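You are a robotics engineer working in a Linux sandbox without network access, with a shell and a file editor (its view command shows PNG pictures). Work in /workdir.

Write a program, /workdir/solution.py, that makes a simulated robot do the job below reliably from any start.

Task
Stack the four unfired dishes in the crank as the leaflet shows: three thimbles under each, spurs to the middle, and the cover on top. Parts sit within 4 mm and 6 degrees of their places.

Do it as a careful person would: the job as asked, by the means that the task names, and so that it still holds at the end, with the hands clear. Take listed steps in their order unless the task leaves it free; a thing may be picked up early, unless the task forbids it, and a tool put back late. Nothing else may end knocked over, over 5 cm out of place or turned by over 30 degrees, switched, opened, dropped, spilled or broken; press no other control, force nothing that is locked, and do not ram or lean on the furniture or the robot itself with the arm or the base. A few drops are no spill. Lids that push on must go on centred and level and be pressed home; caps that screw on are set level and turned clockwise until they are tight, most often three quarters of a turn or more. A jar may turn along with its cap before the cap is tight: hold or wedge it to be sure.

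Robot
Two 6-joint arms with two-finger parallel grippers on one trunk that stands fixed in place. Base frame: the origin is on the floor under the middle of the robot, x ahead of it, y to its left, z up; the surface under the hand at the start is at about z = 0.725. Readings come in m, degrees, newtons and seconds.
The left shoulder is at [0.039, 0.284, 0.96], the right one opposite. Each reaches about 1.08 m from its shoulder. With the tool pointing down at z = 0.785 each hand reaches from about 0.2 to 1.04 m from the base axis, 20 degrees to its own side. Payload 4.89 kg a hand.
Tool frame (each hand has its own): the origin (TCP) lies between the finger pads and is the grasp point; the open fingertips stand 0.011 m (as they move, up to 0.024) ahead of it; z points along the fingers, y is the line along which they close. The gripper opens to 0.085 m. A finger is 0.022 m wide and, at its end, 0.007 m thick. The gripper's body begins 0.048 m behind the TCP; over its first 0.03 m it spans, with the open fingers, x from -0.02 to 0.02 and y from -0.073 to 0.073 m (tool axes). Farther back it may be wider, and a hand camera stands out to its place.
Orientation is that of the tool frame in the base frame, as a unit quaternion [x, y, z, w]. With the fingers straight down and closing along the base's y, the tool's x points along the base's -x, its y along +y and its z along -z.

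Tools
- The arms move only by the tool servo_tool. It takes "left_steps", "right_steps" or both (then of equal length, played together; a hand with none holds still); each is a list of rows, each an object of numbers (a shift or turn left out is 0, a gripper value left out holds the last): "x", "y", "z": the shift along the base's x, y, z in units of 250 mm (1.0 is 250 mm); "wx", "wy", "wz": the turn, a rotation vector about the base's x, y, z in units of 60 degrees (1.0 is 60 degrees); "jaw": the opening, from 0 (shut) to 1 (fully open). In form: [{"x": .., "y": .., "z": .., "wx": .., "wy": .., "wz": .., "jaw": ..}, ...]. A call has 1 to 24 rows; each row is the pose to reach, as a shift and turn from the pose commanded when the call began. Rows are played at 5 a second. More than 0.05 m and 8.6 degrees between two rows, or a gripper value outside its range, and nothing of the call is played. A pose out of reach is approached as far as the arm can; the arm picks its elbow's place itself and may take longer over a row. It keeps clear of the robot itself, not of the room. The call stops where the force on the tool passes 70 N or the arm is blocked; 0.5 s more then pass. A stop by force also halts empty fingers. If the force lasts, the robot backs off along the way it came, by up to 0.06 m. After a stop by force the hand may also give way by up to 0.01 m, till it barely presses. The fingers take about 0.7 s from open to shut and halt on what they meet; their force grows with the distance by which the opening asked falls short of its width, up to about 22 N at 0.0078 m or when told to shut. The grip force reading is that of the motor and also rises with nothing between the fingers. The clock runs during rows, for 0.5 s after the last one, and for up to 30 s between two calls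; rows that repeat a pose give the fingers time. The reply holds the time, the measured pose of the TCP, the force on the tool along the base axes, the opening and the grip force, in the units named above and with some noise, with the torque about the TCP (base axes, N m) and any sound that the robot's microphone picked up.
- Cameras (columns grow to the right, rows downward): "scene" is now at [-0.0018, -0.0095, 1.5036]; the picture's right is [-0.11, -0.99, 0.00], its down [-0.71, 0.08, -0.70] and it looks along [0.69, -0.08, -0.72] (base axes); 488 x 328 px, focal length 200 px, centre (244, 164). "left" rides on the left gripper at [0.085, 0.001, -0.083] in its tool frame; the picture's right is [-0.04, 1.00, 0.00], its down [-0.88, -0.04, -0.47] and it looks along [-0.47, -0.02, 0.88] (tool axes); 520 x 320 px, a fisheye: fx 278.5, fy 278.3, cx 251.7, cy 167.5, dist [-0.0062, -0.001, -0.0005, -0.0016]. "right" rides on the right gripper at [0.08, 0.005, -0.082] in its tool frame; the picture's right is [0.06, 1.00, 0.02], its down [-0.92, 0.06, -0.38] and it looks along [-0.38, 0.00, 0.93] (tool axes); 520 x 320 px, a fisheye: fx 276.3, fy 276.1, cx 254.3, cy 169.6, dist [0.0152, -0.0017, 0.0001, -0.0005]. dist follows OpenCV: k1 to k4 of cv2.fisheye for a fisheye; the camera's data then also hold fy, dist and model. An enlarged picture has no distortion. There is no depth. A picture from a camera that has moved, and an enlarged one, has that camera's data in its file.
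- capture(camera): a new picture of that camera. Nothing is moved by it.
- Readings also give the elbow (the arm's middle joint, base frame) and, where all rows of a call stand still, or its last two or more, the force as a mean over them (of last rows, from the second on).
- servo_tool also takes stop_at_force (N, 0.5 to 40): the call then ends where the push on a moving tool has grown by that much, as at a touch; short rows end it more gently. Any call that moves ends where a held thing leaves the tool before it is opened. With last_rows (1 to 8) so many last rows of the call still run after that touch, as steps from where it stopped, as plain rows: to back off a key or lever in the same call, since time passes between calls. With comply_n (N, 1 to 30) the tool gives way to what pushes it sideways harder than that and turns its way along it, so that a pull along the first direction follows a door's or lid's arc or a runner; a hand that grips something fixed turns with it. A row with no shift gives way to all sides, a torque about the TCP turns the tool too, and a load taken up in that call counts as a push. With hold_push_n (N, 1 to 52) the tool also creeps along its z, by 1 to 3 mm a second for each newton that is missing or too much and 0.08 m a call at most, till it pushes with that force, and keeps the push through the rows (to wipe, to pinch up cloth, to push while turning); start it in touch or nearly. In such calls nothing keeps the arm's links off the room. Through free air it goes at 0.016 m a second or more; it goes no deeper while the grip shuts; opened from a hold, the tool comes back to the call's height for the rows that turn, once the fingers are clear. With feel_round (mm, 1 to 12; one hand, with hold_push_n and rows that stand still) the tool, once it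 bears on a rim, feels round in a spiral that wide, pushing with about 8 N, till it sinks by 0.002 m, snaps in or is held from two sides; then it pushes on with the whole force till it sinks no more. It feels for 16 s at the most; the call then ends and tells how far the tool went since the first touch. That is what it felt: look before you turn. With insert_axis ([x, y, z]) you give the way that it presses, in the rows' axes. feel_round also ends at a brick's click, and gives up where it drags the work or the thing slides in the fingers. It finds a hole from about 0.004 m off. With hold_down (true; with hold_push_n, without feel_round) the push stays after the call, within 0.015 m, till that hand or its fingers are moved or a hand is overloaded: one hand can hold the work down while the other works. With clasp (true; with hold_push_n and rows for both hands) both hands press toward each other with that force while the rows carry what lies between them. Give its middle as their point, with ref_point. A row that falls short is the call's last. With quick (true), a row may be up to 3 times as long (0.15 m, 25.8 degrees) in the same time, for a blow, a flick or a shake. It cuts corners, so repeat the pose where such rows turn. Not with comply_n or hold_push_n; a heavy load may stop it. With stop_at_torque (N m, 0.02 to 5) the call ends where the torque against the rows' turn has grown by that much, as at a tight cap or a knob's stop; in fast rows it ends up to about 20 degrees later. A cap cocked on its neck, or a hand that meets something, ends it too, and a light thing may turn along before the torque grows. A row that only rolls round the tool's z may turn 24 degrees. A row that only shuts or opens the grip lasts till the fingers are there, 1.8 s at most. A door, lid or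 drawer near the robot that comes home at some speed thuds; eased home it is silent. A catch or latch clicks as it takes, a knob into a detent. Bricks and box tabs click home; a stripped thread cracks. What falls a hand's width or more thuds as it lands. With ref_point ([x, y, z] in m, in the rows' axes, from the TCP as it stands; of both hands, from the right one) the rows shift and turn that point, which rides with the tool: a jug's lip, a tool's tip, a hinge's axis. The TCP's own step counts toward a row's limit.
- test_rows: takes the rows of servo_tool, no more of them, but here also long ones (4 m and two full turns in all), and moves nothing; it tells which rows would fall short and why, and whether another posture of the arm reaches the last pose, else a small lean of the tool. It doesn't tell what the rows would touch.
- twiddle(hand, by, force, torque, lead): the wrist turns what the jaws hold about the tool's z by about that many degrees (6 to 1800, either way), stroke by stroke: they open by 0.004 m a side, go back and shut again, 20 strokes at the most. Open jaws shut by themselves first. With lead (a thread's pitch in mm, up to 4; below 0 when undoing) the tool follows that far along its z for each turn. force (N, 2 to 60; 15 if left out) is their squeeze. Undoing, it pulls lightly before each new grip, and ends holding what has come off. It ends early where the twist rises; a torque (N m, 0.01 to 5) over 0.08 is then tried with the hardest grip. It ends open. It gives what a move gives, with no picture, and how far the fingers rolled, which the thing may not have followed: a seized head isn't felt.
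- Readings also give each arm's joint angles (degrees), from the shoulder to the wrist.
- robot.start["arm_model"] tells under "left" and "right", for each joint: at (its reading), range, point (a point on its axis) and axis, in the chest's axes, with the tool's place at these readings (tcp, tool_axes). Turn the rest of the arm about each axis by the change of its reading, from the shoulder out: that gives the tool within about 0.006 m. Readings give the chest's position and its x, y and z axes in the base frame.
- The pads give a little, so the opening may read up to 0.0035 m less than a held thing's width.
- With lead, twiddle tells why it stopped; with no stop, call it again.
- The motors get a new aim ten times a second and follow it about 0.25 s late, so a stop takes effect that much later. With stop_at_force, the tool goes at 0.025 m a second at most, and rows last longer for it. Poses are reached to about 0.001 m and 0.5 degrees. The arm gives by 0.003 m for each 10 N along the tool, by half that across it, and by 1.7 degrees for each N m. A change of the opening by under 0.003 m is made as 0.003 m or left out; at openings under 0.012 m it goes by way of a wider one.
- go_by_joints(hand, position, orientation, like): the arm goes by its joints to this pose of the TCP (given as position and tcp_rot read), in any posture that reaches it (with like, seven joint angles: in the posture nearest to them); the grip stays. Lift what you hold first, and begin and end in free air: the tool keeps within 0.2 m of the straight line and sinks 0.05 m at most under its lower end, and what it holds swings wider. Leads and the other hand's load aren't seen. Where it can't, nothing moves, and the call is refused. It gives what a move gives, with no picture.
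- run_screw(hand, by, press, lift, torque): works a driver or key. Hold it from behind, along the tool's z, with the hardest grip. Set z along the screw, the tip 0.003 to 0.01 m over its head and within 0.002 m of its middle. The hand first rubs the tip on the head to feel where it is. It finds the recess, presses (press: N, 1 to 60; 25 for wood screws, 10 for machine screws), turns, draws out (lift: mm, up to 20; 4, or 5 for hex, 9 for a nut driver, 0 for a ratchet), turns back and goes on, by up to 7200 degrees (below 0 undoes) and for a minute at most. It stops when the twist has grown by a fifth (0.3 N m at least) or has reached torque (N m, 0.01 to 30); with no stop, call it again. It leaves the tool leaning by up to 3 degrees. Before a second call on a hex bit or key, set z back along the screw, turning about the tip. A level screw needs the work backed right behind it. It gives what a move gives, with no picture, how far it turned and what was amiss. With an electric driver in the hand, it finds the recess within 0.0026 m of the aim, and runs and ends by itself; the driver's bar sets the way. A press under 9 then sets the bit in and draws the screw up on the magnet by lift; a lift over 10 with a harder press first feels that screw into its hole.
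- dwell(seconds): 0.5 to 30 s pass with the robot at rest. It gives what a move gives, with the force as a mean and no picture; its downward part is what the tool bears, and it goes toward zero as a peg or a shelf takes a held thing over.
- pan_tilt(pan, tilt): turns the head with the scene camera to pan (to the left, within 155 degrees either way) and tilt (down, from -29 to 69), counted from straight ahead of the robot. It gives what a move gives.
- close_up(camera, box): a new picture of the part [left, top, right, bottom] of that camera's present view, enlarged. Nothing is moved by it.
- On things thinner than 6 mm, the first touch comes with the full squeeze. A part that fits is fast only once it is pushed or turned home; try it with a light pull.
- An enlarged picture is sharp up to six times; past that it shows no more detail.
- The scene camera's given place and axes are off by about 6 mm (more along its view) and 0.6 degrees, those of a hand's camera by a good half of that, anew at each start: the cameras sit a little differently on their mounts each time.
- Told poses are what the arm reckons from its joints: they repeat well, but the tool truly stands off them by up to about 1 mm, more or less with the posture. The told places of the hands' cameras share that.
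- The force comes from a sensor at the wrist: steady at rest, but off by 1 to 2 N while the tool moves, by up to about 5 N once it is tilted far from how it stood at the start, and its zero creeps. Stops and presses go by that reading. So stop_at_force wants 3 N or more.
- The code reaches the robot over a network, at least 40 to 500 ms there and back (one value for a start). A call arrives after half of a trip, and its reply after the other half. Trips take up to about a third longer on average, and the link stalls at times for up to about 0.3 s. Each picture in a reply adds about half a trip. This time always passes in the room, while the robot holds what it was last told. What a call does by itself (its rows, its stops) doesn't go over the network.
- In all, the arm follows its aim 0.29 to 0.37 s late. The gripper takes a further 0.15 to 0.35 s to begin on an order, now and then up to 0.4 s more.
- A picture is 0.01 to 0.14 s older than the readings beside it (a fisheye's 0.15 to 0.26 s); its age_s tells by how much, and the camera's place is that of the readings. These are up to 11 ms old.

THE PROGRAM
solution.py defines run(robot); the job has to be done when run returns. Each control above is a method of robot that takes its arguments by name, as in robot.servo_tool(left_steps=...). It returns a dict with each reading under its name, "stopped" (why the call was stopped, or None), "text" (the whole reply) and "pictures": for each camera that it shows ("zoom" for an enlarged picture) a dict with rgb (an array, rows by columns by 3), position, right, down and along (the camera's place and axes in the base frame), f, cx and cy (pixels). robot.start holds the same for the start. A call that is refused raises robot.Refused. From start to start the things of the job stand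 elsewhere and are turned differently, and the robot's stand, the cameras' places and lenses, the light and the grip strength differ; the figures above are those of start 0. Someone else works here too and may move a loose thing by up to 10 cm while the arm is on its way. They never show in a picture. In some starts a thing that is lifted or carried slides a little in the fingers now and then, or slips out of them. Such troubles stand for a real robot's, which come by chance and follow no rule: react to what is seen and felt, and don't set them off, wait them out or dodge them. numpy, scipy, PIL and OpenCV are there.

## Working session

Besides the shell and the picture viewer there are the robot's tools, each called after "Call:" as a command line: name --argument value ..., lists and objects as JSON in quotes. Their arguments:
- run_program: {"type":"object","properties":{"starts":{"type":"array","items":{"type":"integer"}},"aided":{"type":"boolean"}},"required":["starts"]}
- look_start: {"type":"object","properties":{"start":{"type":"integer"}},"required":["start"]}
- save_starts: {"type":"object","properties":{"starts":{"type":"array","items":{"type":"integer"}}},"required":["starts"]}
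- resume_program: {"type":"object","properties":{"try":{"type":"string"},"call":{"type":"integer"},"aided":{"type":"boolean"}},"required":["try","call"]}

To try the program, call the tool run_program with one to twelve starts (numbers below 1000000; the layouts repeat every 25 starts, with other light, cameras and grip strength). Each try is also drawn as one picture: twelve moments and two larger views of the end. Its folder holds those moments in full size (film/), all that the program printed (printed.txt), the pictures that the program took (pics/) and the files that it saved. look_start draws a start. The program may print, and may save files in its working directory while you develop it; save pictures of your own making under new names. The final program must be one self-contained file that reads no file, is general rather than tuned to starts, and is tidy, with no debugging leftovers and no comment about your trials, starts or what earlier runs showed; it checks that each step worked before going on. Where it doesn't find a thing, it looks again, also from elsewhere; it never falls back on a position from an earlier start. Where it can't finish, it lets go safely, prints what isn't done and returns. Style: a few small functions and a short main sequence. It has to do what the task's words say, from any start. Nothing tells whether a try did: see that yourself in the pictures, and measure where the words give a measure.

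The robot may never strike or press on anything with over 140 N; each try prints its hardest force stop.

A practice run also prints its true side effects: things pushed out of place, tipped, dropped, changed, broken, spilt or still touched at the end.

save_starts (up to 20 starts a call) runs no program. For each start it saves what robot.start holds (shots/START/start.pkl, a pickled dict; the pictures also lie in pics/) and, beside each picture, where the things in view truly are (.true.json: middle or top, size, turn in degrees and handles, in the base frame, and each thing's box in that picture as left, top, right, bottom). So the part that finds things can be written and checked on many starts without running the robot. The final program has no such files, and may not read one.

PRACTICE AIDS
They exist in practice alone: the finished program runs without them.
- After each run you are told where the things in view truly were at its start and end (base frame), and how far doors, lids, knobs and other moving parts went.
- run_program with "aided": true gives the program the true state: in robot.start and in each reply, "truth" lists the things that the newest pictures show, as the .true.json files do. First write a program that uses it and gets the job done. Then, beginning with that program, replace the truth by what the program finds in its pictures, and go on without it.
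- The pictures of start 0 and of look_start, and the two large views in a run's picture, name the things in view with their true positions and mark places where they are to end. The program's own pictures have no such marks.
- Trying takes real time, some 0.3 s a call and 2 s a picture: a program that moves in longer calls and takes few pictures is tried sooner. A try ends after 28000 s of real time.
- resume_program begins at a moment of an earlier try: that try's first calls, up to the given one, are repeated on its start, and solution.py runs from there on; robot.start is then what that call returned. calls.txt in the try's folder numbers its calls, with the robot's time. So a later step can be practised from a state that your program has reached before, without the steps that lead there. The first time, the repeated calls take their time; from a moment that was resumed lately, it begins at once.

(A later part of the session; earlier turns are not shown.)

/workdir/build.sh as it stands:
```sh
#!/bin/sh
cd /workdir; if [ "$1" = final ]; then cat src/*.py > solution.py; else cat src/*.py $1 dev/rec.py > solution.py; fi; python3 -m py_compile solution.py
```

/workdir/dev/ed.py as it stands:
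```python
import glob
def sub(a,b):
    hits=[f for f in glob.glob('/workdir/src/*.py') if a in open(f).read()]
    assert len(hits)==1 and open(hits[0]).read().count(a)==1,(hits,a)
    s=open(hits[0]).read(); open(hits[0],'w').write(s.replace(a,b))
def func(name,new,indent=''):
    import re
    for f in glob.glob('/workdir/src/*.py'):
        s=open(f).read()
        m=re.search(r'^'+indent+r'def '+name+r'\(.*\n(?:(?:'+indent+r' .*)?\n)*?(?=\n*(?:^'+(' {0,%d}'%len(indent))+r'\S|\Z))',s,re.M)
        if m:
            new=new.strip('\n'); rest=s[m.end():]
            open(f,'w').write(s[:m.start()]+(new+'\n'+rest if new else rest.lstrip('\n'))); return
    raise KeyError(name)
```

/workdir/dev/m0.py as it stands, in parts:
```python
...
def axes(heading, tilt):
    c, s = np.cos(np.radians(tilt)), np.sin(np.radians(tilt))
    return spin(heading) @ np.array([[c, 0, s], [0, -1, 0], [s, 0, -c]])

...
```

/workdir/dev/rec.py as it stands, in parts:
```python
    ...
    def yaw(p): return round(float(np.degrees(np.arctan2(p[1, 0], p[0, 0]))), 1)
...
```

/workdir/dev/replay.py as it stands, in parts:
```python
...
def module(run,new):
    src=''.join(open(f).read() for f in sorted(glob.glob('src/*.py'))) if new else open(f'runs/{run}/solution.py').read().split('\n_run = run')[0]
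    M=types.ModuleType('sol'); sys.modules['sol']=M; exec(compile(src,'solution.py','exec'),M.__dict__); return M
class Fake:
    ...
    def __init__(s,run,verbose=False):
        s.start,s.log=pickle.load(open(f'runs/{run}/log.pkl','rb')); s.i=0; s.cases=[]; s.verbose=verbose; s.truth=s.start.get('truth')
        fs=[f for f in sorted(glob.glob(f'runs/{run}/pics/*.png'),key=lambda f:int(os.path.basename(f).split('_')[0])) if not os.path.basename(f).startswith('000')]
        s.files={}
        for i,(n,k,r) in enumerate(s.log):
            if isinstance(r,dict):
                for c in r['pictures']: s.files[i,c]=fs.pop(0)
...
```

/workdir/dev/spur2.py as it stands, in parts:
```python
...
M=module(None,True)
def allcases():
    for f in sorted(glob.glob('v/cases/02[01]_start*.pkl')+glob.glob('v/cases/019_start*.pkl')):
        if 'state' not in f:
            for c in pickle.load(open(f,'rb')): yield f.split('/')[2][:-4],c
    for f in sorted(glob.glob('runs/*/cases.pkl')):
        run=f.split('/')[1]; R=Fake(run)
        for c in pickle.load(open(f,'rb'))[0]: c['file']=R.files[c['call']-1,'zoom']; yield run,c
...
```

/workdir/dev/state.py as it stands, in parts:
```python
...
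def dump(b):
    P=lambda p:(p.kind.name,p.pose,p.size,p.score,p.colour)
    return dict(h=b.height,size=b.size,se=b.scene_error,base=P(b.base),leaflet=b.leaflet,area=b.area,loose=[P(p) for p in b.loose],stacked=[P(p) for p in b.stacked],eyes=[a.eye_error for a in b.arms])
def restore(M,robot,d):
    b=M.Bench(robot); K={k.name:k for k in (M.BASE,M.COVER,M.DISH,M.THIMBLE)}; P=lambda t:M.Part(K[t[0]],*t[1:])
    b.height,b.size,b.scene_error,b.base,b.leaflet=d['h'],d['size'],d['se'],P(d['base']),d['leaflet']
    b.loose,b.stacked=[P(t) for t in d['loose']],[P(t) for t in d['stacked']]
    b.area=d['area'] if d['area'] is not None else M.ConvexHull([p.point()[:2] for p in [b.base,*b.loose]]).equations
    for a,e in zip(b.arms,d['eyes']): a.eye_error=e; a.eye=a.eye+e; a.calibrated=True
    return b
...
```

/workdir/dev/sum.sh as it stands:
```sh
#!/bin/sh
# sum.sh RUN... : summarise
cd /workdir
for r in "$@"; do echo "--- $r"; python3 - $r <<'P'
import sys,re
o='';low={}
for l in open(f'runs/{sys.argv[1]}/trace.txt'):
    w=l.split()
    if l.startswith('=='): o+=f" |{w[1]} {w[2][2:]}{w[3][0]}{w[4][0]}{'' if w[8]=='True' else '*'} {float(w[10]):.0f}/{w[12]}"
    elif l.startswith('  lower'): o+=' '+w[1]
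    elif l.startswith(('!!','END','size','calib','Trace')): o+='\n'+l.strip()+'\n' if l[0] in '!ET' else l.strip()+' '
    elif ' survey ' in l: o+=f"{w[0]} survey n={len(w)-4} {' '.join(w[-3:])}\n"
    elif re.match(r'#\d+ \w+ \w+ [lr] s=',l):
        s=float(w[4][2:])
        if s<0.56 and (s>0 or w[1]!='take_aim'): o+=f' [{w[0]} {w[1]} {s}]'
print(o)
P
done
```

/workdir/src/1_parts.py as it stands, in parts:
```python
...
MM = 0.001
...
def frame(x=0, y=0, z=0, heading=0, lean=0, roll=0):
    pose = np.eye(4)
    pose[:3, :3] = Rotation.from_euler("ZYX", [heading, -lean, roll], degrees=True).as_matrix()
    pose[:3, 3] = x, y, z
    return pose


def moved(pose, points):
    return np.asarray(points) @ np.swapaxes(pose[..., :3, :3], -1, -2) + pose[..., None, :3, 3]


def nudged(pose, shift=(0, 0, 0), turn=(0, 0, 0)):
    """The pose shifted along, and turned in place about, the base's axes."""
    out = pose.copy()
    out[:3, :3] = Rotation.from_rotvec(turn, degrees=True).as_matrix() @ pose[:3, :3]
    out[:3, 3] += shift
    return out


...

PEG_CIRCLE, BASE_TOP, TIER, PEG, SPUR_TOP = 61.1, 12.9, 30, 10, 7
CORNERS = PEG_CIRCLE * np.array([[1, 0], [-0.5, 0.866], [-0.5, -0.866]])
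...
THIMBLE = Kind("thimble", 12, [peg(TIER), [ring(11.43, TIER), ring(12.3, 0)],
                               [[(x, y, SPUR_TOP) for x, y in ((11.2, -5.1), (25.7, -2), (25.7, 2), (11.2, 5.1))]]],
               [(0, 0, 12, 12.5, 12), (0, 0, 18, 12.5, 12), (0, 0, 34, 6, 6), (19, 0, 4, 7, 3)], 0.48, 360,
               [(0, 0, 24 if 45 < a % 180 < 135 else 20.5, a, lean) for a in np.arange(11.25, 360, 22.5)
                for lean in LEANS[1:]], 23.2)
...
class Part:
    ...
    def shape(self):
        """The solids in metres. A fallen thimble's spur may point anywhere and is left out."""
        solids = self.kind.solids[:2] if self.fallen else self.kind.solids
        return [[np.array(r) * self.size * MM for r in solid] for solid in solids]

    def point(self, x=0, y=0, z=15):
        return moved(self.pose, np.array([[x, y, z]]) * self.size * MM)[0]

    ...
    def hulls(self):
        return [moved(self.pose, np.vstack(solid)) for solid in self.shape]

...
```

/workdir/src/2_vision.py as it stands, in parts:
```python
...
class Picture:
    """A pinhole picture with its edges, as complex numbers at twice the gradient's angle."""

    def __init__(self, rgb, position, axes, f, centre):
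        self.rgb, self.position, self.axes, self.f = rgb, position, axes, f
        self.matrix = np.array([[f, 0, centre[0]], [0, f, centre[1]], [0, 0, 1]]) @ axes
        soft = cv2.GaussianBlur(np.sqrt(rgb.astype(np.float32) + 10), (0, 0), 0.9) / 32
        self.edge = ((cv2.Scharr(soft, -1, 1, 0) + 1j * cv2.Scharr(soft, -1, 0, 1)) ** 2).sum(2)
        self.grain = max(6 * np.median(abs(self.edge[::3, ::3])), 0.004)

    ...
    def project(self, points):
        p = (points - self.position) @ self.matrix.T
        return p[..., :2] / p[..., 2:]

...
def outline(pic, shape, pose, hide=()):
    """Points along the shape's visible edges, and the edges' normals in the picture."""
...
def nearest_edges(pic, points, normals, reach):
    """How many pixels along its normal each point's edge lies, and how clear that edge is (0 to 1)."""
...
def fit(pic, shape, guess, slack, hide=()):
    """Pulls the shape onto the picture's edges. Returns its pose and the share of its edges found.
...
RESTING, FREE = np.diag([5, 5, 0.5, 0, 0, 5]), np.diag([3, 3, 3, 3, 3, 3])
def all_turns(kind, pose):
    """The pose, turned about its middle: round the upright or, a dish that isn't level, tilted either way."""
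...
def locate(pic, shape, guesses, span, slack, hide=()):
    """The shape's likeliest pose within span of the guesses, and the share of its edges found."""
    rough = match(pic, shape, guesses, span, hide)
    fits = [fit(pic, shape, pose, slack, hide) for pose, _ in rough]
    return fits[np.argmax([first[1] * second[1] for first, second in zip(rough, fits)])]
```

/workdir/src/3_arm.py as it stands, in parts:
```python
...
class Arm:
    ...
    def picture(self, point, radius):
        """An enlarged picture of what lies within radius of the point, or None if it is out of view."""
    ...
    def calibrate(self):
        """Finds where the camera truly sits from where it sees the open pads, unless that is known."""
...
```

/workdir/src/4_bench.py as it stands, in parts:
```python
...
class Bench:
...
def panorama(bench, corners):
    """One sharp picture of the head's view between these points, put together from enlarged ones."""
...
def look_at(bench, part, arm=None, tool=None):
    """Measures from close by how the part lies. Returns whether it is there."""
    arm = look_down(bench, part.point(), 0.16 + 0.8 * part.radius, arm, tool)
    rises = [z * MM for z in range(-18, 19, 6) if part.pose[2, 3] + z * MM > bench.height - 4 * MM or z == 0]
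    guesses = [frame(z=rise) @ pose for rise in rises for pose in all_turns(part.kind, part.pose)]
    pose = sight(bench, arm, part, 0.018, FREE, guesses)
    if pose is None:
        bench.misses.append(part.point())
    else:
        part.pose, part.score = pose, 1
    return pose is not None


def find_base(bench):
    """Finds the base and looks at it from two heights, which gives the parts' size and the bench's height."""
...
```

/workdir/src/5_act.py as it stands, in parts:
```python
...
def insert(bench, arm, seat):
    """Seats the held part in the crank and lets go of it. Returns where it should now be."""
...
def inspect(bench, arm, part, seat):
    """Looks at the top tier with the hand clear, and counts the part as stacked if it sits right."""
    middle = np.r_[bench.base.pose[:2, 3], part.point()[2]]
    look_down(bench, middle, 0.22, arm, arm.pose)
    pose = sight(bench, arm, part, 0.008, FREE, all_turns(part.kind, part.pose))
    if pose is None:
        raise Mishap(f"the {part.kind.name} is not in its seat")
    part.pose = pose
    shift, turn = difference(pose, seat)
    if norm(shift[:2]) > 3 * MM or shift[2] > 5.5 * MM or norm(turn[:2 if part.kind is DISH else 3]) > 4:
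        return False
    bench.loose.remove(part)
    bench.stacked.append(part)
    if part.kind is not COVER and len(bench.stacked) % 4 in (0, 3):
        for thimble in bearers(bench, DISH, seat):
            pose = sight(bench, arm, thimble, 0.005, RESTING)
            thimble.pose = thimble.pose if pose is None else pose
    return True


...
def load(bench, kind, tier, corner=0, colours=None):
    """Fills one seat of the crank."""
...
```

```bash
cd /workdir; python3 - <<'P'
import sys; sys.path.insert(0,'dev')
from ed import *
s=open('src/2_vision.py').read().rstrip('\n')
open('src/2_vision.py','w').write(s+'''


def turn_to_spur(pic, shape, pose, hide):
    """A standing thimble's pose, turned to where the edges of its spur alone show best."""
    body = [moved(pose, np.vstack(solid)) for solid in shape[:2]]

    def evidence(turned):
        offset, weight = nearest_edges(pic, *outline(pic, shape[2:], turned, hide + body), 2.5)
        return sum(weight ** 3 / (1 + (offset / 2) ** 4) - 0.3)

    return max(all_turns(THIMBLE, pose), key=evidence)


''')
func('sight','''
def sight(bench, arm, part, span, slack, guesses=None, around=None, any_turn=False):
    """The part's pose as the hand's camera sees it, or None if it isn't within span of where it was."""
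    pic = arm.picture(*(around or (part.point(), part.radius + span + 0.005)))
    if pic is None:
        return None
    above = [p for p in bench.stacked if p.pose[2, 3] > part.pose[2, 3] + 4 * MM]
    hide = arm.hulls() + [hull for p in [arm.held, *above] if p not in (None, part) for hull in p.hulls()]
    guesses = guesses or [part.pose]
    if any_turn:
        guesses = [pose for guess in guesses for pose in all_turns(part.kind, guess)]
    pose, score = locate(pic, part.shape, guesses, span, slack, hide)
    if any_turn and part.kind is THIMBLE and not part.fallen:
        pose, score = fit(pic, part.shape, turn_to_spur(pic, part.shape, pose, hide), slack, hide)
    return pose if score > part.kind.sure else None
''')
sub('''    guesses = [frame(z=rise) @ pose for rise in rises for pose in all_turns(part.kind, part.pose)]
    pose = sight(bench, arm, part, 0.018, FREE, guesses)
''','''    pose = sight(bench, arm, part, 0.018, FREE, [frame(z=z) @ part.pose for z in rises], any_turn=True)
''')
sub("pose = sight(bench, arm, part, 0.008, FREE, all_turns(part.kind, part.pose))","pose = sight(bench, arm, part, 0.008, FREE, any_turn=True)")
sub("61.1, 12.9, 30, 10, 7","61.1, 12.9, 30.3, 10, 7")
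P
./build.sh; python3 - <<'P'
import sys; sys.path.insert(0,'dev')
from spur2 import *
C={(r,c['call']):c for r,c in allcases()}
for k in [('025_start6',265),('025_start6',267),('020_start3',176),('025_start6',449),('025_start6',430),('021_start6',163)]:
    c=C[k]; pic=M.Picture(np.array(Image.open(c['file']).convert('RGB')),*c['cam']); sh,g,span,slack,hide=c['args']
    p,s=M.fit(pic,sh,M.turn_to_spur(pic,sh,c['pose'],list(hide)),slack,hide); print(k,yaw(c['pose']),yaw(p),round(s,2),pic.grain)
P
```

```text
('025_start6', 265) 108.0 -95.8 0.74 0.016975865
('025_start6', 267) -30.3 -95.5 0.76 0.020137206
('020_start3', 176) 80.6 9.0 0.8 0.024791462
('025_start6', 449) 24.8 24.5 0.65 0.016678851
('025_start6', 430) -95.3 -95.3 0.76 0.016380653
('021_start6', 163) 19.4 -159.7 0.41 0.029267326
```

Call:
run_program --starts '[34,25,26,27,28,33,35,37]' --aided true

```text
start 34: the program ran to its end; ended at 1211 s after 504 calls; force stops 0; side effects: none; picture: runs/026_start34/film.png
truly, at the start (base frame, m): crank base middle [0.898, 0.047, 0.736], turned -174.0 degrees; kiln thimble middle [0.871, 0.395, 0.745], turned -128.0 degrees; kiln thimble middle [0.706, -0.292, 0.745], turned -25.0 degrees; kiln thimble middle [0.675, 0.321, 0.745], turned 135.0 degrees; unfired dish middle [0.966, 0.384, 0.735], turned 105.0 degrees; kiln thimble middle [0.727, -0.138, 0.745], turned -37.0 degrees; kiln thimble middle [0.782, 0.247, 0.745], turned -170.0 degrees; kiln thimble middle [0.669, -0.367, 0.745], turned -12.0 degrees; unfired dish middle [0.884, -0.138, 0.735], turned -59.0 degrees; kiln thimble middle [0.729, 0.321, 0.745], turned 102.0 degrees; kiln thimble middle [1.0, -0.116, 0.745], turned 48.0 degrees; kiln thimble middle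 [0.708, 0.379, 0.745], turned -164.0 degrees; unfired dish middle [0.872, -0.352, 0.735], turned -105.0 degrees; kiln thimble middle [1.018, -0.281, 0.745], turned 78.0 degrees; kiln thimble middle [0.68, 0.257, 0.745], turned 27.0 degrees; kiln thimble middle [0.76, -0.226, 0.745], turned 136.0 degrees
truly, at the end (base frame, m): crank base middle [0.898, 0.047, 0.736], turned -174.0 degrees; kiln thimble middle [0.941, 0.094, 0.758], turned -144.0 degrees; kiln thimble middle [0.9, 0.007, 0.851], turned 95.0 degrees; kiln thimble middle [0.901, 0.007, 0.82], turned 96.0 degrees; unfired dish middle [0.896, 0.061, 0.755], turned 78.0 degrees; kiln thimble middle [0.846, 0.085, 0.758], turned -25.0 degrees; kiln thimble middle [0.845, 0.085, 0.82], turned -24.0 degrees; kiln thimble middle [0.846, 0.085, 0.789], turned -24.0 degrees; unfired dish middle [0.895, 0.062, 0.786], turned -45.0 degrees; kiln thimble middle [0.94, 0.094, 0.851], turned -144.0 degrees; kiln thimble middle [0.845, 0.085, 0.851], turned -24.0 degrees; unfired dish middle [0.896, 0.064, 0.817], turned -80.0 degrees; kiln thimble middle [0.901, 0.007, 0.758], turned 96.0 degrees; kiln thimble middle [0.94, 0.095, 0.82], turned -145.0 degrees; kiln thimble middle [0.901, 0.007, 0.789], turned 95.0 degrees; unfired dish middle [0.895, 0.062, 0.847], turned 122.0 degrees

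start 25: the program ran to its end; ended at 1041 s after 448 calls; force stops 0; side effects: none; picture: runs/026_start25/film.png
truly, at the start (base frame, m): crank base middle [0.885, -0.045, 0.736], turned -98.0 degrees; kiln thimble middle [0.743, 0.292, 0.745], turned 29.0 degrees; kiln thimble middle [0.647, -0.206, 0.745], turned 61.0 degrees; kiln thimble middle [0.659, 0.307, 0.745], turned 138.0 degrees; unfired dish middle [0.856, -0.267, 0.735], turned 152.0 degrees; kiln thimble middle [0.741, -0.379, 0.745], turned -63.0 degrees; kiln thimble middle [0.682, 0.214, 0.745], turned 69.0 degrees; kiln thimble middle [0.746, -0.323, 0.745], turned -176.0 degrees; unfired dish middle [0.775, 0.13, 0.735], turned -131.0 degrees; kiln thimble middle [0.65, 0.134, 0.745], turned 22.0 degrees; kiln thimble middle [0.704, -0.43, 0.745], turned 176.0 degrees; kiln thimble middle [0.629, 0.071, 0.745], turned 67.0 degrees; unfired dish middle [0.985, 0.31, 0.735], turned 25.0 degrees; kiln thimble middle [0.65, -0.333, 0.745], turned -163.0 degrees; kiln thimble middle [0.869, 0.125, 0.745], turned -120.0 degrees; kiln thimble middle [0.768, -0.236, 0.745], turned 126.0 degrees
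truly, at the end (base frame, m): crank base middle [0.885, -0.045, 0.736], turned -98.0 degrees; kiln thimble middle [0.837, -0.085, 0.847], turned 52.0 degrees; kiln thimble middle [0.923, -0.051, 0.817], turned 173.0 degrees; kiln thimble middle [0.923, -0.05, 0.847], turned 172.0 degrees; unfired dish middle [0.87, -0.043, 0.754], turned 175.0 degrees; kiln thimble middle [0.849, 0.006, 0.788], turned -68.0 degrees; kiln thimble middle [0.837, -0.086, 0.788], turned 52.0 degrees; kiln thimble middle [0.849, 0.006, 0.847], turned -68.0 degrees; unfired dish middle [0.87, -0.043, 0.784], turned -140.0 degrees; kiln thimble middle [0.837, -0.085, 0.817], turned 52.0 degrees; kiln thimble middle [0.85, 0.006, 0.817], turned -68.0 degrees; kiln thimble middle [0.837, -0.085, 0.758], turned 52.0 degrees; unfired dish middle [0.87, -0.043, 0.814], turned 6.0 degrees; kiln thimble middle [0.85, 0.006, 0.758], turned -68.0 degrees; kiln thimble middle [0.923, -0.051, 0.758], turned 172.0 degrees; kiln thimble middle [0.923, -0.051, 0.788], turned 173.0 degrees

start 26: the program ran to its end; ended at 1299 s after 544 calls; force stops 0; side effects: none; picture: runs/026_start26/film.png
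truly, at the start (base frame, m): crank base middle [0.827, 0.168, 0.73], turned 77.0 degrees; kiln thimble middle [0.735, 0.367, 0.739], turned -87.0 degrees; kiln thimble middle [0.617, -0.163, 0.739], turned 119.0 degrees; kiln thimble middle [0.638, 0.46, 0.739], turned 123.0 degrees; unfired dish middle [0.937, 0.494, 0.729], turned 54.0 degrees; kiln thimble middle [0.651, 0.023, 0.739], turned 59.0 degrees; kiln thimble middle [0.798, 0.489, 0.739], turned -37.0 degrees; kiln thimble middle [1.015, -0.138, 0.739], turned -9.0 degrees; unfired dish middle [0.619, 0.215, 0.729], turned 37.0 degrees; kiln thimble middle [0.659, 0.607, 0.739], turned 97.0 degrees; kiln thimble middle [0.655, -0.101, 0.739], turned -85.0 degrees; kiln thimble middle [0.73, 0.47, 0.739], turned 40.0 degrees; unfired dish middle [0.858, 0.332, 0.729], turned 28.0 degrees; kiln thimble middle [0.796, -0.072, 0.739], turned -154.0 degrees; kiln thimble middle [0.747, 0.57, 0.739], turned 8.0 degrees; kiln thimble middle [0.687, -0.221, 0.739], turned -44.0 degrees
truly, at the end (base frame, m): crank base middle [0.827, 0.168, 0.73], turned 77.0 degrees; kiln thimble middle [0.879, 0.205, 0.752], turned -134.0 degrees; kiln thimble middle [0.857, 0.112, 0.813], turned 107.0 degrees; kiln thimble middle [0.858, 0.112, 0.752], turned 107.0 degrees; unfired dish middle [0.843, 0.164, 0.749], turned 28.0 degrees; kiln thimble middle [0.858, 0.111, 0.783], turned 107.0 degrees; kiln thimble middle [0.788, 0.177, 0.783], turned -13.0 degrees; kiln thimble middle [0.789, 0.177, 0.844], turned -13.0 degrees; unfired dish middle [0.841, 0.164, 0.779], turned 42.0 degrees; kiln thimble middle [0.857, 0.112, 0.844], turned 107.0 degrees; kiln thimble middle [0.879, 0.205, 0.813], turned -134.0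 degrees; kiln thimble middle [0.879, 0.204, 0.844], turned -133.0 degrees; unfired dish middle [0.841, 0.164, 0.81], turned 7.0 degrees; kiln thimble middle [0.879, 0.205, 0.783], turned -133.0 degrees; kiln thimble middle [0.789, 0.177, 0.813], turned -13.0 degrees; kiln thimble middle [0.789, 0.177, 0.752], turned -12.0 degrees
the left hand did not get there: stopped in row 9 (left hand): the held thing left the tool; the commanded pose is now the measured one; looking again

start 27: the program ran to its end; ended at 1303 s after 468 calls; force stops 0; side effects: none; picture: runs/026_start27/film.png
truly, at the start (base frame, m): crank base middle [0.844, 0.057, 0.731], turned -15.0 degrees; kiln thimble middle [0.634, 0.201, 0.74], turned 9.0 degrees; kiln thimble middle [0.657, 0.133, 0.74], turned 107.0 degrees; kiln thimble middle [0.627, 0.471, 0.74], turned -81.0 degrees; unfired dish middle [0.834, 0.259, 0.73], turned 82.0 degrees; kiln thimble middle [0.709, -0.277, 0.74], turned -148.0 degrees; kiln thimble middle [0.581, 0.318, 0.74], turned -53.0 degrees; kiln thimble middle [0.643, -0.218, 0.74], turned 70.0 degrees; unfired dish middle [1.022, -0.353, 0.73], turned -136.0 degrees; kiln thimble middle [0.794, 0.381, 0.74], turned 162.0 degrees; kiln thimble middle [0.621, -0.104, 0.74], turned -58.0 degrees; kiln thimble middle [0.732, 0.164, 0.74], turned -103.0 degrees; unfired dish middle [0.861, -0.134, 0.73], turned -11.0 degrees; kiln thimble middle [0.773, -0.186, 0.74], turned 115.0 degrees; kiln thimble middle [0.754, 0.328, 0.74], turned 178.0 degrees; kiln thimble middle [0.802, -0.072, 0.74], turned -130.0 degrees
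truly, at the end (base frame, m): crank base middle [0.844, 0.057, 0.731], turned -15.0 degrees; kiln thimble middle [0.787, 0.028, 0.754], turned 16.0 degrees; kiln thimble middle [0.88, 0.003, 0.846], turned 135.0 degrees; kiln thimble middle [0.854, 0.096, 0.784], turned -105.0 degrees; unfired dish middle [0.84, 0.043, 0.75], turned 68.0 degrees; kiln thimble middle [0.788, 0.029, 0.846], turned 16.0 degrees; kiln thimble middle [0.853, 0.096, 0.815], turned -105.0 degrees; kiln thimble middle [0.788, 0.028, 0.815], turned 15.0 degrees; unfired dish middle [0.84, 0.043, 0.781], turned -105.0 degrees; kiln thimble middle [0.787, 0.028, 0.784], turned 16.0 degrees; kiln thimble middle [0.854, 0.096, 0.754], turned -105.0 degrees; unfired dish middle [0.841, 0.043, 0.812], turned 6.0 degrees; kiln thimble middle [0.88, 0.003, 0.754], turned 136.0 degrees; kiln thimble middle [0.88, 0.003, 0.784], turned 135.0 degrees; kiln thimble middle [0.854, 0.096, 0.846], turned -105.0 degrees; unfired dish middle [0.841, 0.043, 0.843], turned -67.0 degrees

start 28: the program ran to its end; ended at 1167 s after 462 calls; force stops 0; side effects: none; picture: runs/026_start28/film.png
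truly, at the start (base frame, m): crank base middle [0.789, 0.112, 0.732], turned -75.0 degrees; kiln thimble middle [0.928, 0.118, 0.741], turned -163.0 degrees; kiln thimble middle [0.688, -0.132, 0.741], turned -122.0 degrees; kiln thimble middle [0.731, 0.259, 0.741], turned -56.0 degrees; unfired dish middle [0.866, 0.303, 0.731], turned 168.0 degrees; kiln thimble middle [0.797, -0.183, 0.741], turned 75.0 degrees; kiln thimble middle [0.541, 0.283, 0.741], turned 135.0 degrees; kiln thimble middle [0.858, -0.025, 0.741], turned 2.0 degrees; unfired dish middle [0.611, 0.184, 0.731], turned 23.0 degrees; kiln thimble middle [0.713, 0.354, 0.741], turned 47.0 degrees; kiln thimble middle [0.93, -0.306, 0.741], turned 9.0 degrees; kiln thimble middle [0.793, 0.474, 0.741], turned 97.0 degrees; unfired dish middle [0.916, -0.157, 0.731], turned 93.0 degrees; kiln thimble middle [0.645, 0.015, 0.741], turned 63.0 degrees; kiln thimble middle [0.623, 0.382, 0.741], turned 121.0 degrees; kiln thimble middle [0.749, -0.072, 0.741], turned 94.0 degrees
truly, at the end (base frame, m): crank base middle [0.79, 0.112, 0.732], turned -75.0 degrees; kiln thimble middle [0.829, 0.123, 0.754], turned -165.0 degrees; kiln thimble middle [0.829, 0.123, 0.817], turned -165.0 degrees; kiln thimble middle [0.735, 0.147, 0.817], turned -45.0 degrees; unfired dish middle [0.775, 0.108, 0.751], turned 156.0 degrees; kiln thimble middle [0.76, 0.053, 0.755], turned 76.0 degrees; kiln thimble middle [0.762, 0.054, 0.848], turned 75.0 degrees; kiln thimble middle [0.761, 0.053, 0.786], turned 76.0 degrees; unfired dish middle [0.775, 0.107, 0.782], turned 9.0 degrees; kiln thimble middle [0.83, 0.123, 0.848], turned -165.0 degrees; kiln thimble middle [0.735, 0.147, 0.786], turned -44.0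 degrees; kiln thimble middle [0.735, 0.147, 0.755], turned -44.0 degrees; unfired dish middle [0.775, 0.107, 0.814], turned 111.0 degrees; kiln thimble middle [0.761, 0.054, 0.817], turned 76.0 degrees; kiln thimble middle [0.735, 0.146, 0.848], turned -45.0 degrees; kiln thimble middle [0.829, 0.123, 0.786], turned -164.0 degrees

start 33: the program ran to its end; ended at 1107 s after 459 calls; force stops 0; side effects: none; picture: runs/026_start33/film.png
truly, at the start (base frame, m): crank base middle [0.817, 0.11, 0.728], turned 78.0 degrees; kiln thimble middle [0.652, 0.3, 0.736], turned -92.0 degrees; kiln thimble middle [0.82, -0.03, 0.736], turned -149.0 degrees; kiln thimble middle [0.614, 0.185, 0.736], turned -179.0 degrees; unfired dish middle [0.864, -0.3, 0.726], turned -91.0 degrees; kiln thimble middle [0.736, -0.136, 0.736], turned 96.0 degrees; kiln thimble middle [0.584, 0.239, 0.736], turned -36.0 degrees; kiln thimble middle [0.697, -0.222, 0.736], turned 107.0 degrees; unfired dish middle [0.967, -0.148, 0.726], turned 31.0 degrees; kiln thimble middle [0.657, 0.201, 0.736], turned 130.0 degrees; kiln thimble middle [0.889, -0.072, 0.736], turned -168.0 degrees; kiln thimble middle [0.924, 0.404, 0.736], turned 98.0 degrees; unfired dish middle [0.831, 0.421, 0.726], turned -152.0 degrees; kiln thimble middle [0.832, -0.091, 0.736], turned -122.0 degrees; kiln thimble middle [0.717, 0.225, 0.736], turned 20.0 degrees; kiln thimble middle [0.778, -0.12, 0.736], turned -56.0 degrees
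truly, at the end (base frame, m): crank base middle [0.818, 0.109, 0.728], turned 78.0 degrees; kiln thimble middle [0.866, 0.146, 0.808], turned -132.0 degrees; kiln thimble middle [0.867, 0.146, 0.749], turned -132.0 degrees; kiln thimble middle [0.849, 0.057, 0.837], turned 108.0 degrees; unfired dish middle [0.832, 0.106, 0.746], turned -60.0 degrees; kiln thimble middle [0.848, 0.057, 0.808], turned 108.0 degrees; kiln thimble middle [0.781, 0.117, 0.808], turned -11.0 degrees; kiln thimble middle [0.849, 0.057, 0.778], turned 108.0 degrees; unfired dish middle [0.831, 0.107, 0.775], turned 49.0 degrees; kiln thimble middle [0.866, 0.146, 0.837], turned -132.0 degrees; kiln thimble middle [0.867, 0.145, 0.778], turned -131.0 degrees; kiln thimble middle [0.781, 0.117, 0.749], turned -11.0 degrees; unfired dish middle [0.831, 0.106, 0.804], turned -177.0 degrees; kiln thimble middle [0.849, 0.056, 0.749], turned 108.0 degrees; kiln thimble middle [0.781, 0.117, 0.778], turned -12.0 degrees; kiln thimble middle [0.781, 0.117, 0.837], turned -12.0 degrees

start 35: the program ran to its end; ended at 1079 s after 462 calls; force stops 0; side effects: none; picture: runs/026_start35/film.png
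truly, at the start (base frame, m): crank base middle [0.871, -0.035, 0.736], turned 105.0 degrees; kiln thimble middle [0.811, 0.224, 0.745], turned -161.0 degrees; kiln thimble middle [0.632, -0.161, 0.745], turned 175.0 degrees; kiln thimble middle [0.723, 0.238, 0.745], turned 41.0 degrees; unfired dish middle [0.826, -0.193, 0.735], turned -143.0 degrees; kiln thimble middle [0.612, -0.207, 0.745], turned -122.0 degrees; kiln thimble middle [1.07, 0.223, 0.745], turned -106.0 degrees; kiln thimble middle [0.648, -0.35, 0.745], turned 142.0 degrees; unfired dish middle [0.985, 0.379, 0.735], turned 175.0 degrees; kiln thimble middle [0.707, 0.138, 0.745], turned -89.0 degrees; kiln thimble middle [0.713, -0.099, 0.745], turned 37.0 degrees; kiln thimble middle [0.79, 0.324, 0.745], turned -42.0 degrees; unfired dish middle [0.919, 0.16, 0.735], turned -45.0 degrees; kiln thimble middle [0.741, -0.245, 0.745], turned 70.0 degrees; kiln thimble middle [0.949, 0.271, 0.745], turned -108.0 degrees; kiln thimble middle [0.788, -0.391, 0.745], turned -10.0 degrees
truly, at the end (base frame, m): crank base middle [0.871, -0.035, 0.736], turned 105.0 degrees; kiln thimble middle [0.898, 0.022, 0.819], turned -105.0 degrees; kiln thimble middle [0.833, -0.046, 0.849], turned 15.0 degrees; kiln thimble middle [0.832, -0.046, 0.819], turned 15.0 degrees; unfired dish middle [0.885, -0.031, 0.755], turned -143.0 degrees; kiln thimble middle [0.898, 0.022, 0.849], turned -104.0 degrees; kiln thimble middle [0.899, 0.022, 0.758], turned -104.0 degrees; kiln thimble middle [0.924, -0.068, 0.849], turned 135.0 degrees; unfired dish middle [0.885, -0.03, 0.785], turned 147.0 degrees; kiln thimble middle [0.899, 0.022, 0.788], turned -105.0 degrees; kiln thimble middle [0.924, -0.069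, 0.819], turned 136.0 degrees; kiln thimble middle [0.833, -0.045, 0.758], turned 15.0 degrees; unfired dish middle [0.885, -0.031, 0.815], turned -58.0 degrees; kiln thimble middle [0.925, -0.069, 0.788], turned 135.0 degrees; kiln thimble middle [0.924, -0.069, 0.758], turned 135.0 degrees; kiln thimble middle [0.832, -0.046, 0.788], turned 15.0 degrees

start 37: the program ran to its end; ended at 1428 s after 579 calls; force stops 0; side effects: none; picture: runs/026_start37/film.png
truly, at the start (base frame, m): crank base middle [0.922, 0.027, 0.736], turned -14.0 degrees; kiln thimble middle [0.679, 0.312, 0.745], turned 168.0 degrees; kiln thimble middle [0.699, -0.285, 0.745], turned -132.0 degrees; kiln thimble middle [0.682, 0.25, 0.745], turned 84.0 degrees; unfired dish middle [0.747, 0.198, 0.735], turned 42.0 degrees; kiln thimble middle [0.697, -0.094, 0.745], turned 102.0 degrees; kiln thimble middle [0.856, 0.304, 0.745], turned 41.0 degrees; kiln thimble middle [0.692, -0.404, 0.745], turned -32.0 degrees; unfired dish middle [0.898, 0.177, 0.735], turned -144.0 degrees; kiln thimble middle [0.695, 0.452, 0.745], turned -142.0 degrees; kiln thimble middle [0.787, -0.106, 0.745], turned 136.0 degrees; kiln thimble middle [0.767, 0.383, 0.745], turned -6.0 degrees; unfired dish middle [0.952, -0.357, 0.735], turned 74.0 degrees; kiln thimble middle [1.023, -0.2, 0.745], turned -33.0 degrees; kiln thimble middle [0.909, 0.38, 0.745], turned -29.0 degrees; kiln thimble middle [0.856, -0.26, 0.745], turned 122.0 degrees
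truly, at the end (base frame, m): crank base middle [0.922, 0.027, 0.736], turned -14.0 degrees; kiln thimble middle [0.931, 0.064, 0.816], turned -103.0 degrees; kiln thimble middle [0.931, 0.064, 0.787], turned -104.0 degrees; kiln thimble middle [0.867, -0.002, 0.846], turned 17.0 degrees; unfired dish middle [0.918, 0.012, 0.843], turned 34.0 degrees; kiln thimble middle [0.956, -0.025, 0.816], turned 136.0 degrees; kiln thimble middle [0.931, 0.063, 0.846], turned -104.0 degrees; kiln thimble middle [0.867, -0.002, 0.757], turned 17.0 degrees; unfired dish middle [0.918, 0.012, 0.784], turned -157.0 degrees; kiln thimble middle [0.931, 0.064, 0.757], turned -104.0 degrees; kiln thimble middle [0.956, -0.024, 0.757], turned 136.0 degrees; kiln thimble middle [0.956, -0.025, 0.846], turned 136.0 degrees; unfired dish middle [0.919, 0.012, 0.813], turned 104.0 degrees; kiln thimble middle [0.867, -0.002, 0.787], turned 16.0 degrees; kiln thimble middle [0.956, -0.024, 0.787], turned 136.0 degrees; unfired dish middle [0.917, 0.013, 0.754], turned 0.0 degrees
the right hand did not get there: stopped in row 7 (right hand): the held thing left the tool; the commanded pose is now the measured one; looking again
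the right hand did not get there: stopped in row 6 (right hand): the held thing left the tool; the commanded pose is now the measured one; looking again
```

```bash
cd /workdir; ls runs/026_start37 runs/026_start37/film; head -c 700 runs/026_start37/calls.txt; ls runs/026_start37/pics | head -8; for r in runs/026_*; do dev/sum.sh $(basename $r) | grep -oE '^--- .*|\[#[^]]*\]|\|#[0-9]+ [0-9]+[a-z]+\*[^|]*|\|#[0-9]+ [0-9a-z]+ [^ ]+ [-0-9.]+ [-0-9.]+|16c.*' | tr '\n' ' '; echo; done
```

```text
runs/026_start37:
calls.txt
cases.pkl
film
film.png
log.pkl
pics
printed.txt
solution.py
trace.txt

runs/026_start37/film:
00_0s.png
01_61s.png
02_111s.png
03_173s.png
04_259s.png
05_369s.png
06_465s.png
07_647s.png
08_846s.png
09_1102s.png
10_1226s.png
11_1428s.png
1 0.1 s close_up
2 0.6 s close_up
3 6.5 s servo_tool
4 8.2 s servo_tool
5 13.7 s servo_tool
6 15.0 s servo_tool
7 15.1 s capture
8 15.2 s close_up
9 15.3 s close_up
10 15.5 s close_up
11 15.7 s close_up
12 15.8 s close_up
13 16.0 s close_up
14 16.1 s close_up
15 16.3 s close_up
16 16.4 s close_up
17 16.6 s close_up
18 16.7 s close_up
19 16.9 s close_up
20 17.0 s close_up
21 17.2 s close_up
22 17.3 s close_up
23 50.2 s servo_tool
24 55.7 s servo_tool
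25 58.0 s servo_tool
26 58.1 s close_up
27 61.1 s servo_tool
28 61.2 s close_up
29 67.1 s servo_tool
30 72.0 s servo_tool
31 72.0 s capture
32 72.2 s close_up
33 72.3 s close_up
34 72.4 s close_up
35 72.6 s close_up
36 73.0 s capture
37 73.1 s cl000_left.json
000_left.png
000_right.json
000_right.png
000_scene.json
000_scene.png
001_zoom.json
001_zoom.png
--- 026_start25 16cr -15/25 [#436 take_aim 0.08] 0.9 
--- 026_start26 |#54 0tr* 34/25 -0.2  |#129 0tl* 0/-35 -0.1  16cl 15/25 1.3 
--- 026_start27 16cl -15/25 [#456 take_aim 0.18] 1.5 
--- 026_start28 16cl -105/25 1.2 
--- 026_start33 |#58 1tl -146/25 5.7 -0.1 16cl -150/25 1.2 
--- 026_start34 |#43 0tr* -34/25 -0.7  |#58 0tr* -56/24 -0.4  16cl -90/25 1.4 
--- 026_start35 16cr 105/25 [#451 take_aim 0.13] 1.4 
--- 026_start37 |#60 0tl* 11/25 -0.3  |#80 0tr* 11/25 0.6  |#261 6tr* 0/-24 |#292 6tr* -0/-29 0.8  16cl -105/25 1.5 
```

```bash
cd /workdir; cat > dev/chk.py <<'P'
"""chk.py RUN... : leaflet, the dishes as seen after seating, the last picture -> v/d.png"""
import sys,glob,json,os,numpy as np,cv2
from PIL import Image
rows=[]
for run in sys.argv[1:]:
    calls=[l.split()[-1] for l in open(f'runs/{run}/calls.txt')]
    fs=[f for f in sorted(glob.glob(f'runs/{run}/pics/*.png'),key=lambda f:int(os.path.basename(f).split('_')[0])) if 'zoom' in f]
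    idx=[i for i,c in enumerate(calls) if c=='close_up']; assert len(idx)==len(fs),(len(idx),len(fs))
    F=dict(zip(idx,fs)); J=lambda i:json.load(open(F[i][:-3]+'json')); I=lambda i:np.array(Image.open(F[i]).convert('RGB'))
    caps=[i for i,c in enumerate(calls) if c=='capture']; tiles=[i for i in range(caps[1]+1,caps[2]) if i in F]
    def K(j): return np.array([[j['f'],0,j['cx']],[0,j['f'],j['cy']],[0,0,1]])@np.array([j['right'],j['down'],j['along']])
    a=np.mean([J(i)['along'] for i in tiles],0); a/=np.linalg.norm(a); r=np.cross(a,[0,0,1]); r/=np.linalg.norm(r)
    T=K(dict(f=950,cx=250,cy=125,right=r,down=np.cross(a,r),along=a)); pan=np.zeros((250,500,3),np.uint8)
    for i in tiles: pan=np.maximum(pan,cv2.warpPerspective(I(i),T@np.linalg.inv(K(J(i))),(500,250)))
    g=[i for i in idx if all(i+k in F for k in range(4)) and i-1 not in F and i+4 not in F and J(i)['position'][2]<1.4]
    d=[i for i in g if J(i)['f']<0.8*J(i+1)['f'] and calls[i-5:i].count('close_up')+calls[i-6:i-5].count('close_up')<=1 and any(0<i-k<=16 for k in g if J(k)['f']<J(i)['f']*0.8)]
    d=(d+[idx[-1]]*4)[:4]+[idx[-1]]
    row=np.hstack([pan]+[np.pad(cv2.resize(I(i),(190,190)),((30,30),(0,0),(0,0))) for i in d]); cv2.putText(row,run,(510,22),0,0.7,(255,255,0),2); rows.append(row)
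Image.fromarray(np.vstack(rows)).save('v/d.png')
P
python3 dev/chk.py 026_start37 019_start12 026_start34 026_start25; grep -h order runs/026_start37/trace.txt v/log/019_start12.txt; cat runs/026_start37/pics/001_zoom.json | head -c 500
```

```text
order [[20.0, 15.0, -36.0], [-35.0, 1.0, 33.0], [41.0, -17.0, -25.0], [-7.0, 2.0, 5.0]]
order [[-8.0, -4.0, 11.0], [-33.0, -7.0, 40.0], [48.0, -23.0, -25.0], [24.0, 11.0, -35.0]]
{"position": [0.5393, 0.2162, 1.1187], "right": [0.0656, 0.9976, -0.0206], "down": [0.8859, -0.0487, 0.4613], "along": [0.4592, -0.0486, -0.887], "f": 344.4, "cx": 226.9, "cy": 175.5, "age_s": 0.228}
```

View /workdir/v/d.png

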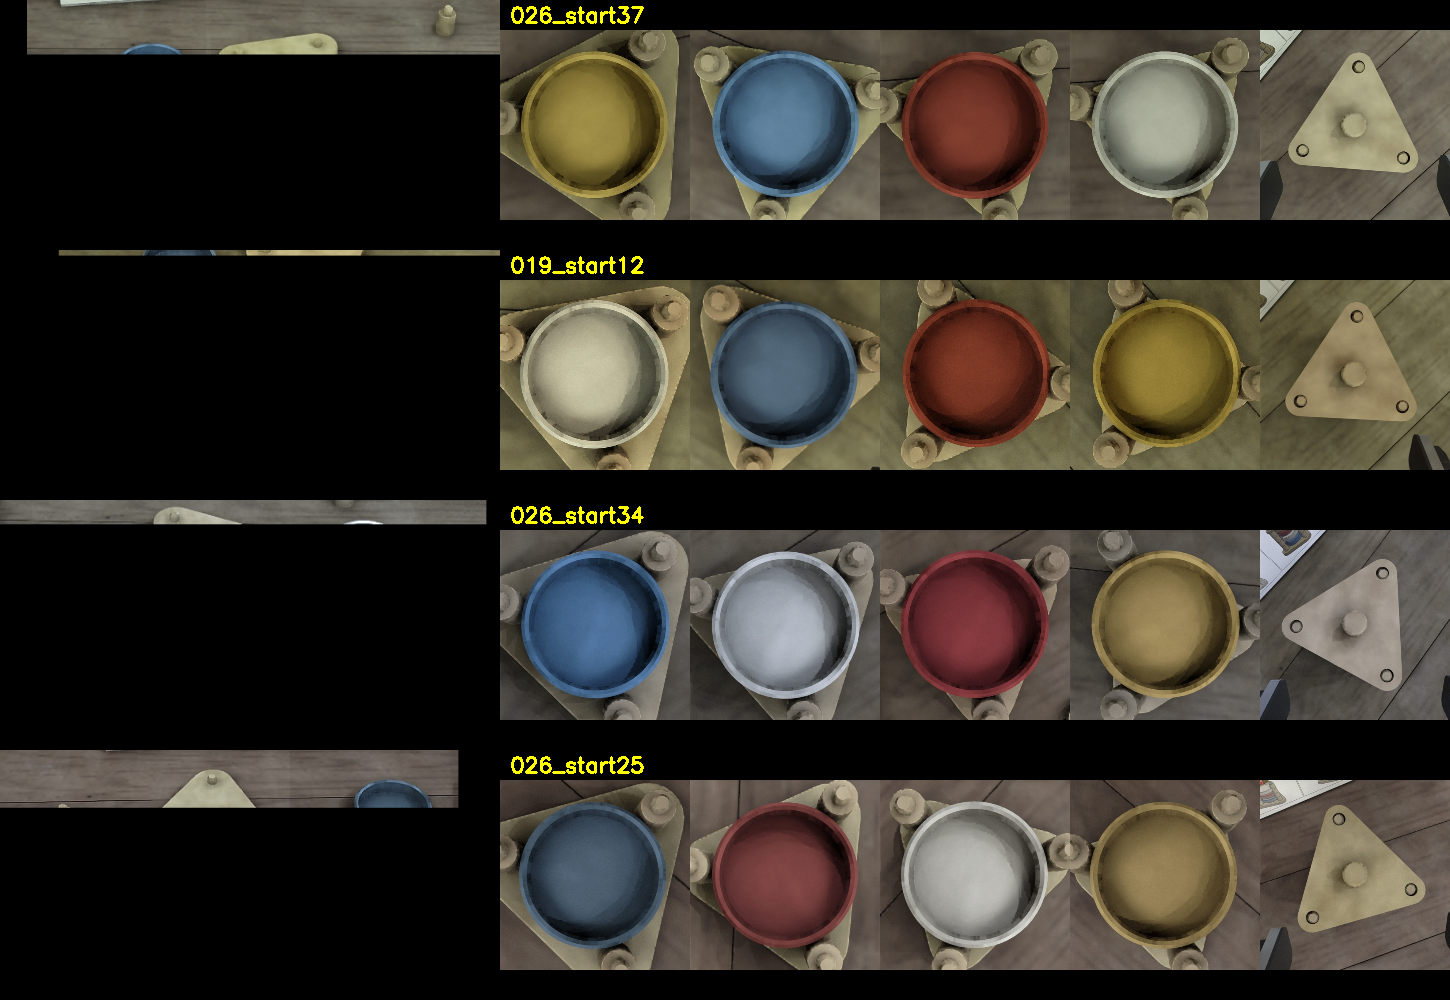

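```bash
cd /workdir; sed -i "s/a=np.mean(\[J(i)\['along'\] for i in tiles\],0)/a=np.mean([np.linalg.solve(K(J(i)),[244,164,1]) for i in tiles],0)/; s/f=950/f=900/" dev/chk.py; python3 dev/chk.py 026_start37 019_start12 026_start34
```

```text
(no output)
```

View /workdir/v/d.png

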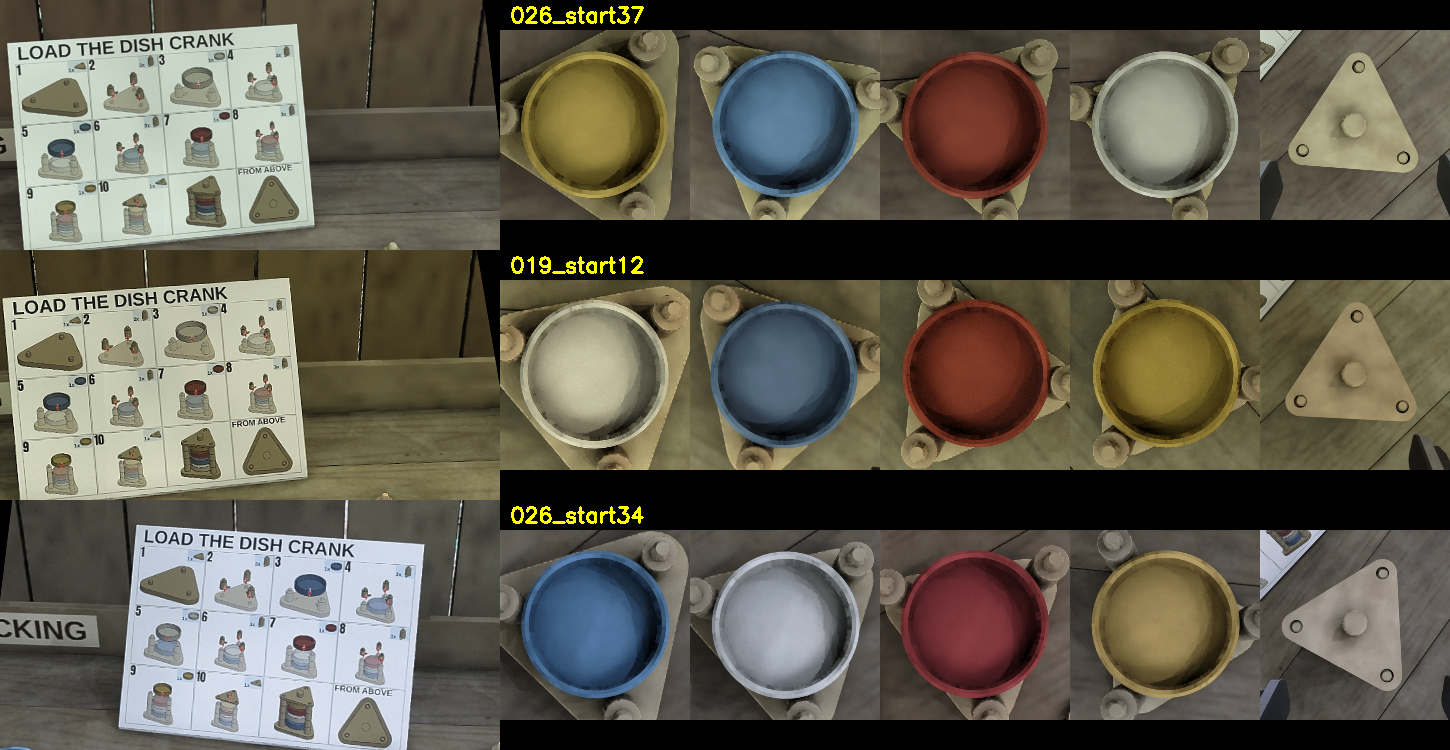

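```bash
cd /workdir; ls shots 2>/dev/null | head -30; cat > dev/leafs.py <<'P'
"""collects the leaflet panoramas of all logged runs"""
import sys,pickle
sys.path.insert(0,'dev')
from state import *
M=module(None,True); out={}; seen=set()
for d in sorted(glob.glob('runs/*/log.pkl'),reverse=True):
    run=d.split('/')[1]; start=run.split('start')[1]
    if start in seen: continue
    if os.path.exists(f'runs/{run}/cases.pkl'): st=pickle.load(open(f'runs/{run}/cases.pkl','rb'))[1]; st=st[min(st)] if st else None
    else:
        fs=sorted(glob.glob(f'v/ov/{run}/state*.pkl'),key=os.path.getmtime); st=pickle.load(open(fs[0],'rb')) if fs else None
    if int(run[:3])<19: continue
    R=Fake(run); caps=[i for i,l in enumerate(R.log) if l[0]=='capture']
    if st is None:
        b=M.Bench(R)
        try:
            for a in b.arms: a.calibrate()
            M0=module(run,False); R=Fake(run); b=M0.Bench(R)
            for a in b.arms: a.calibrate()
            M0.find_base(b)
        except BaseException as e: print(run,'skip',e); continue
        loose=[]
    else: b=restore(M,R,st); loose=st['loose']
    R.i=caps[1]; guess=M.frame(*b.base.pose[:3,3]+[0.18,0,0.002],lean=60)
    try: pic=M.panorama(b,M.moved(guess,[(x,y,0) for x in (-0.08,0.38) for y in (-0.36,0.36)]))
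    except End as e: print(run,e); continue
    seen.add(start); out[run]=dict(rgb=pic.rgb.astype(np.float16),cam=(pic.position,pic.axes,pic.f,(pic.matrix@pic.axes[2])[:2]),guess=guess,real=[p[4] for p in loose if p[0]=='dish'])
pickle.dump(out,open('v/leafs.pkl','wb')); print(list(out))
P
time python3 dev/leafs.py; cat > dev/leafv.py <<'P'
import sys,pickle
sys.path.insert(0,'dev')
from replay import *
M=module(None,True); L=pickle.load(open('v/leafs.pkl','rb')); tiles=[]
for run,d in sorted(L.items(),key=lambda x:int(x[0].split('start')[1])%25):
    pic=M.Picture(d['rgb'].astype(np.float32),*d['cam'])
    pose,score=M.locate(pic,M.SHEET,[M.nudged(d['guess'],turn=(0,0,t)) for t in range(-20,21,2)],0.16,np.diag([10,10,10,2,2,5])); d['pose']=pose
    X,Y=np.meshgrid(np.arange(310,-10,-1.),np.arange(220,-220,-1.),indexing='ij'); uv=pic.project(M.moved(pose,np.c_[X.ravel(),Y.ravel(),0*X.ravel()]*.001)).reshape(*X.shape,2).astype(np.float32)
    im=cv2.remap(pic.rgb,uv,None,cv2.INTER_LINEAR).clip(0,255).astype(np.uint8)
    for x,y,_ in [(233,-56,0),(149,148,0),(150,-54,0),(63,149,0)]: cv2.rectangle(im,(220-y-8,310-x-4),(220-y+8,310-x+4),(255,0,255),1)
    cv2.putText(im,f'{run[4:]} {score:.2f}',(250,18),0,0.7,(255,0,0),2); tiles.append(cv2.resize(im,(330,240),interpolation=cv2.INTER_AREA))
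pickle.dump(L,open('v/leafs.pkl','wb'))
while len(tiles)%5: tiles.append(tiles[0]*0)
Image.fromarray(np.vstack([np.hstack(tiles[i:i+5]) for i in range(0,len(tiles),5)])).save('v/d.png')
P
python3 dev/leafv.py
```

```text
0
1
10
11
12
2
3
4
5
6
7
8
9
['026_start37', '026_start35', '026_start34', '026_start33', '026_start28', '026_start27', '026_start26', '026_start25', '025_start6', '025_start32', '025_start29', '023_start9', '023_start5', '023_start11', '022_start7', '022_start4', '020_start3', '020_start2', '020_start10', '020_start1', '019_start8', '019_start12']
real	2m13.899s
user	2m12.095s
sys	0m1.453s
```

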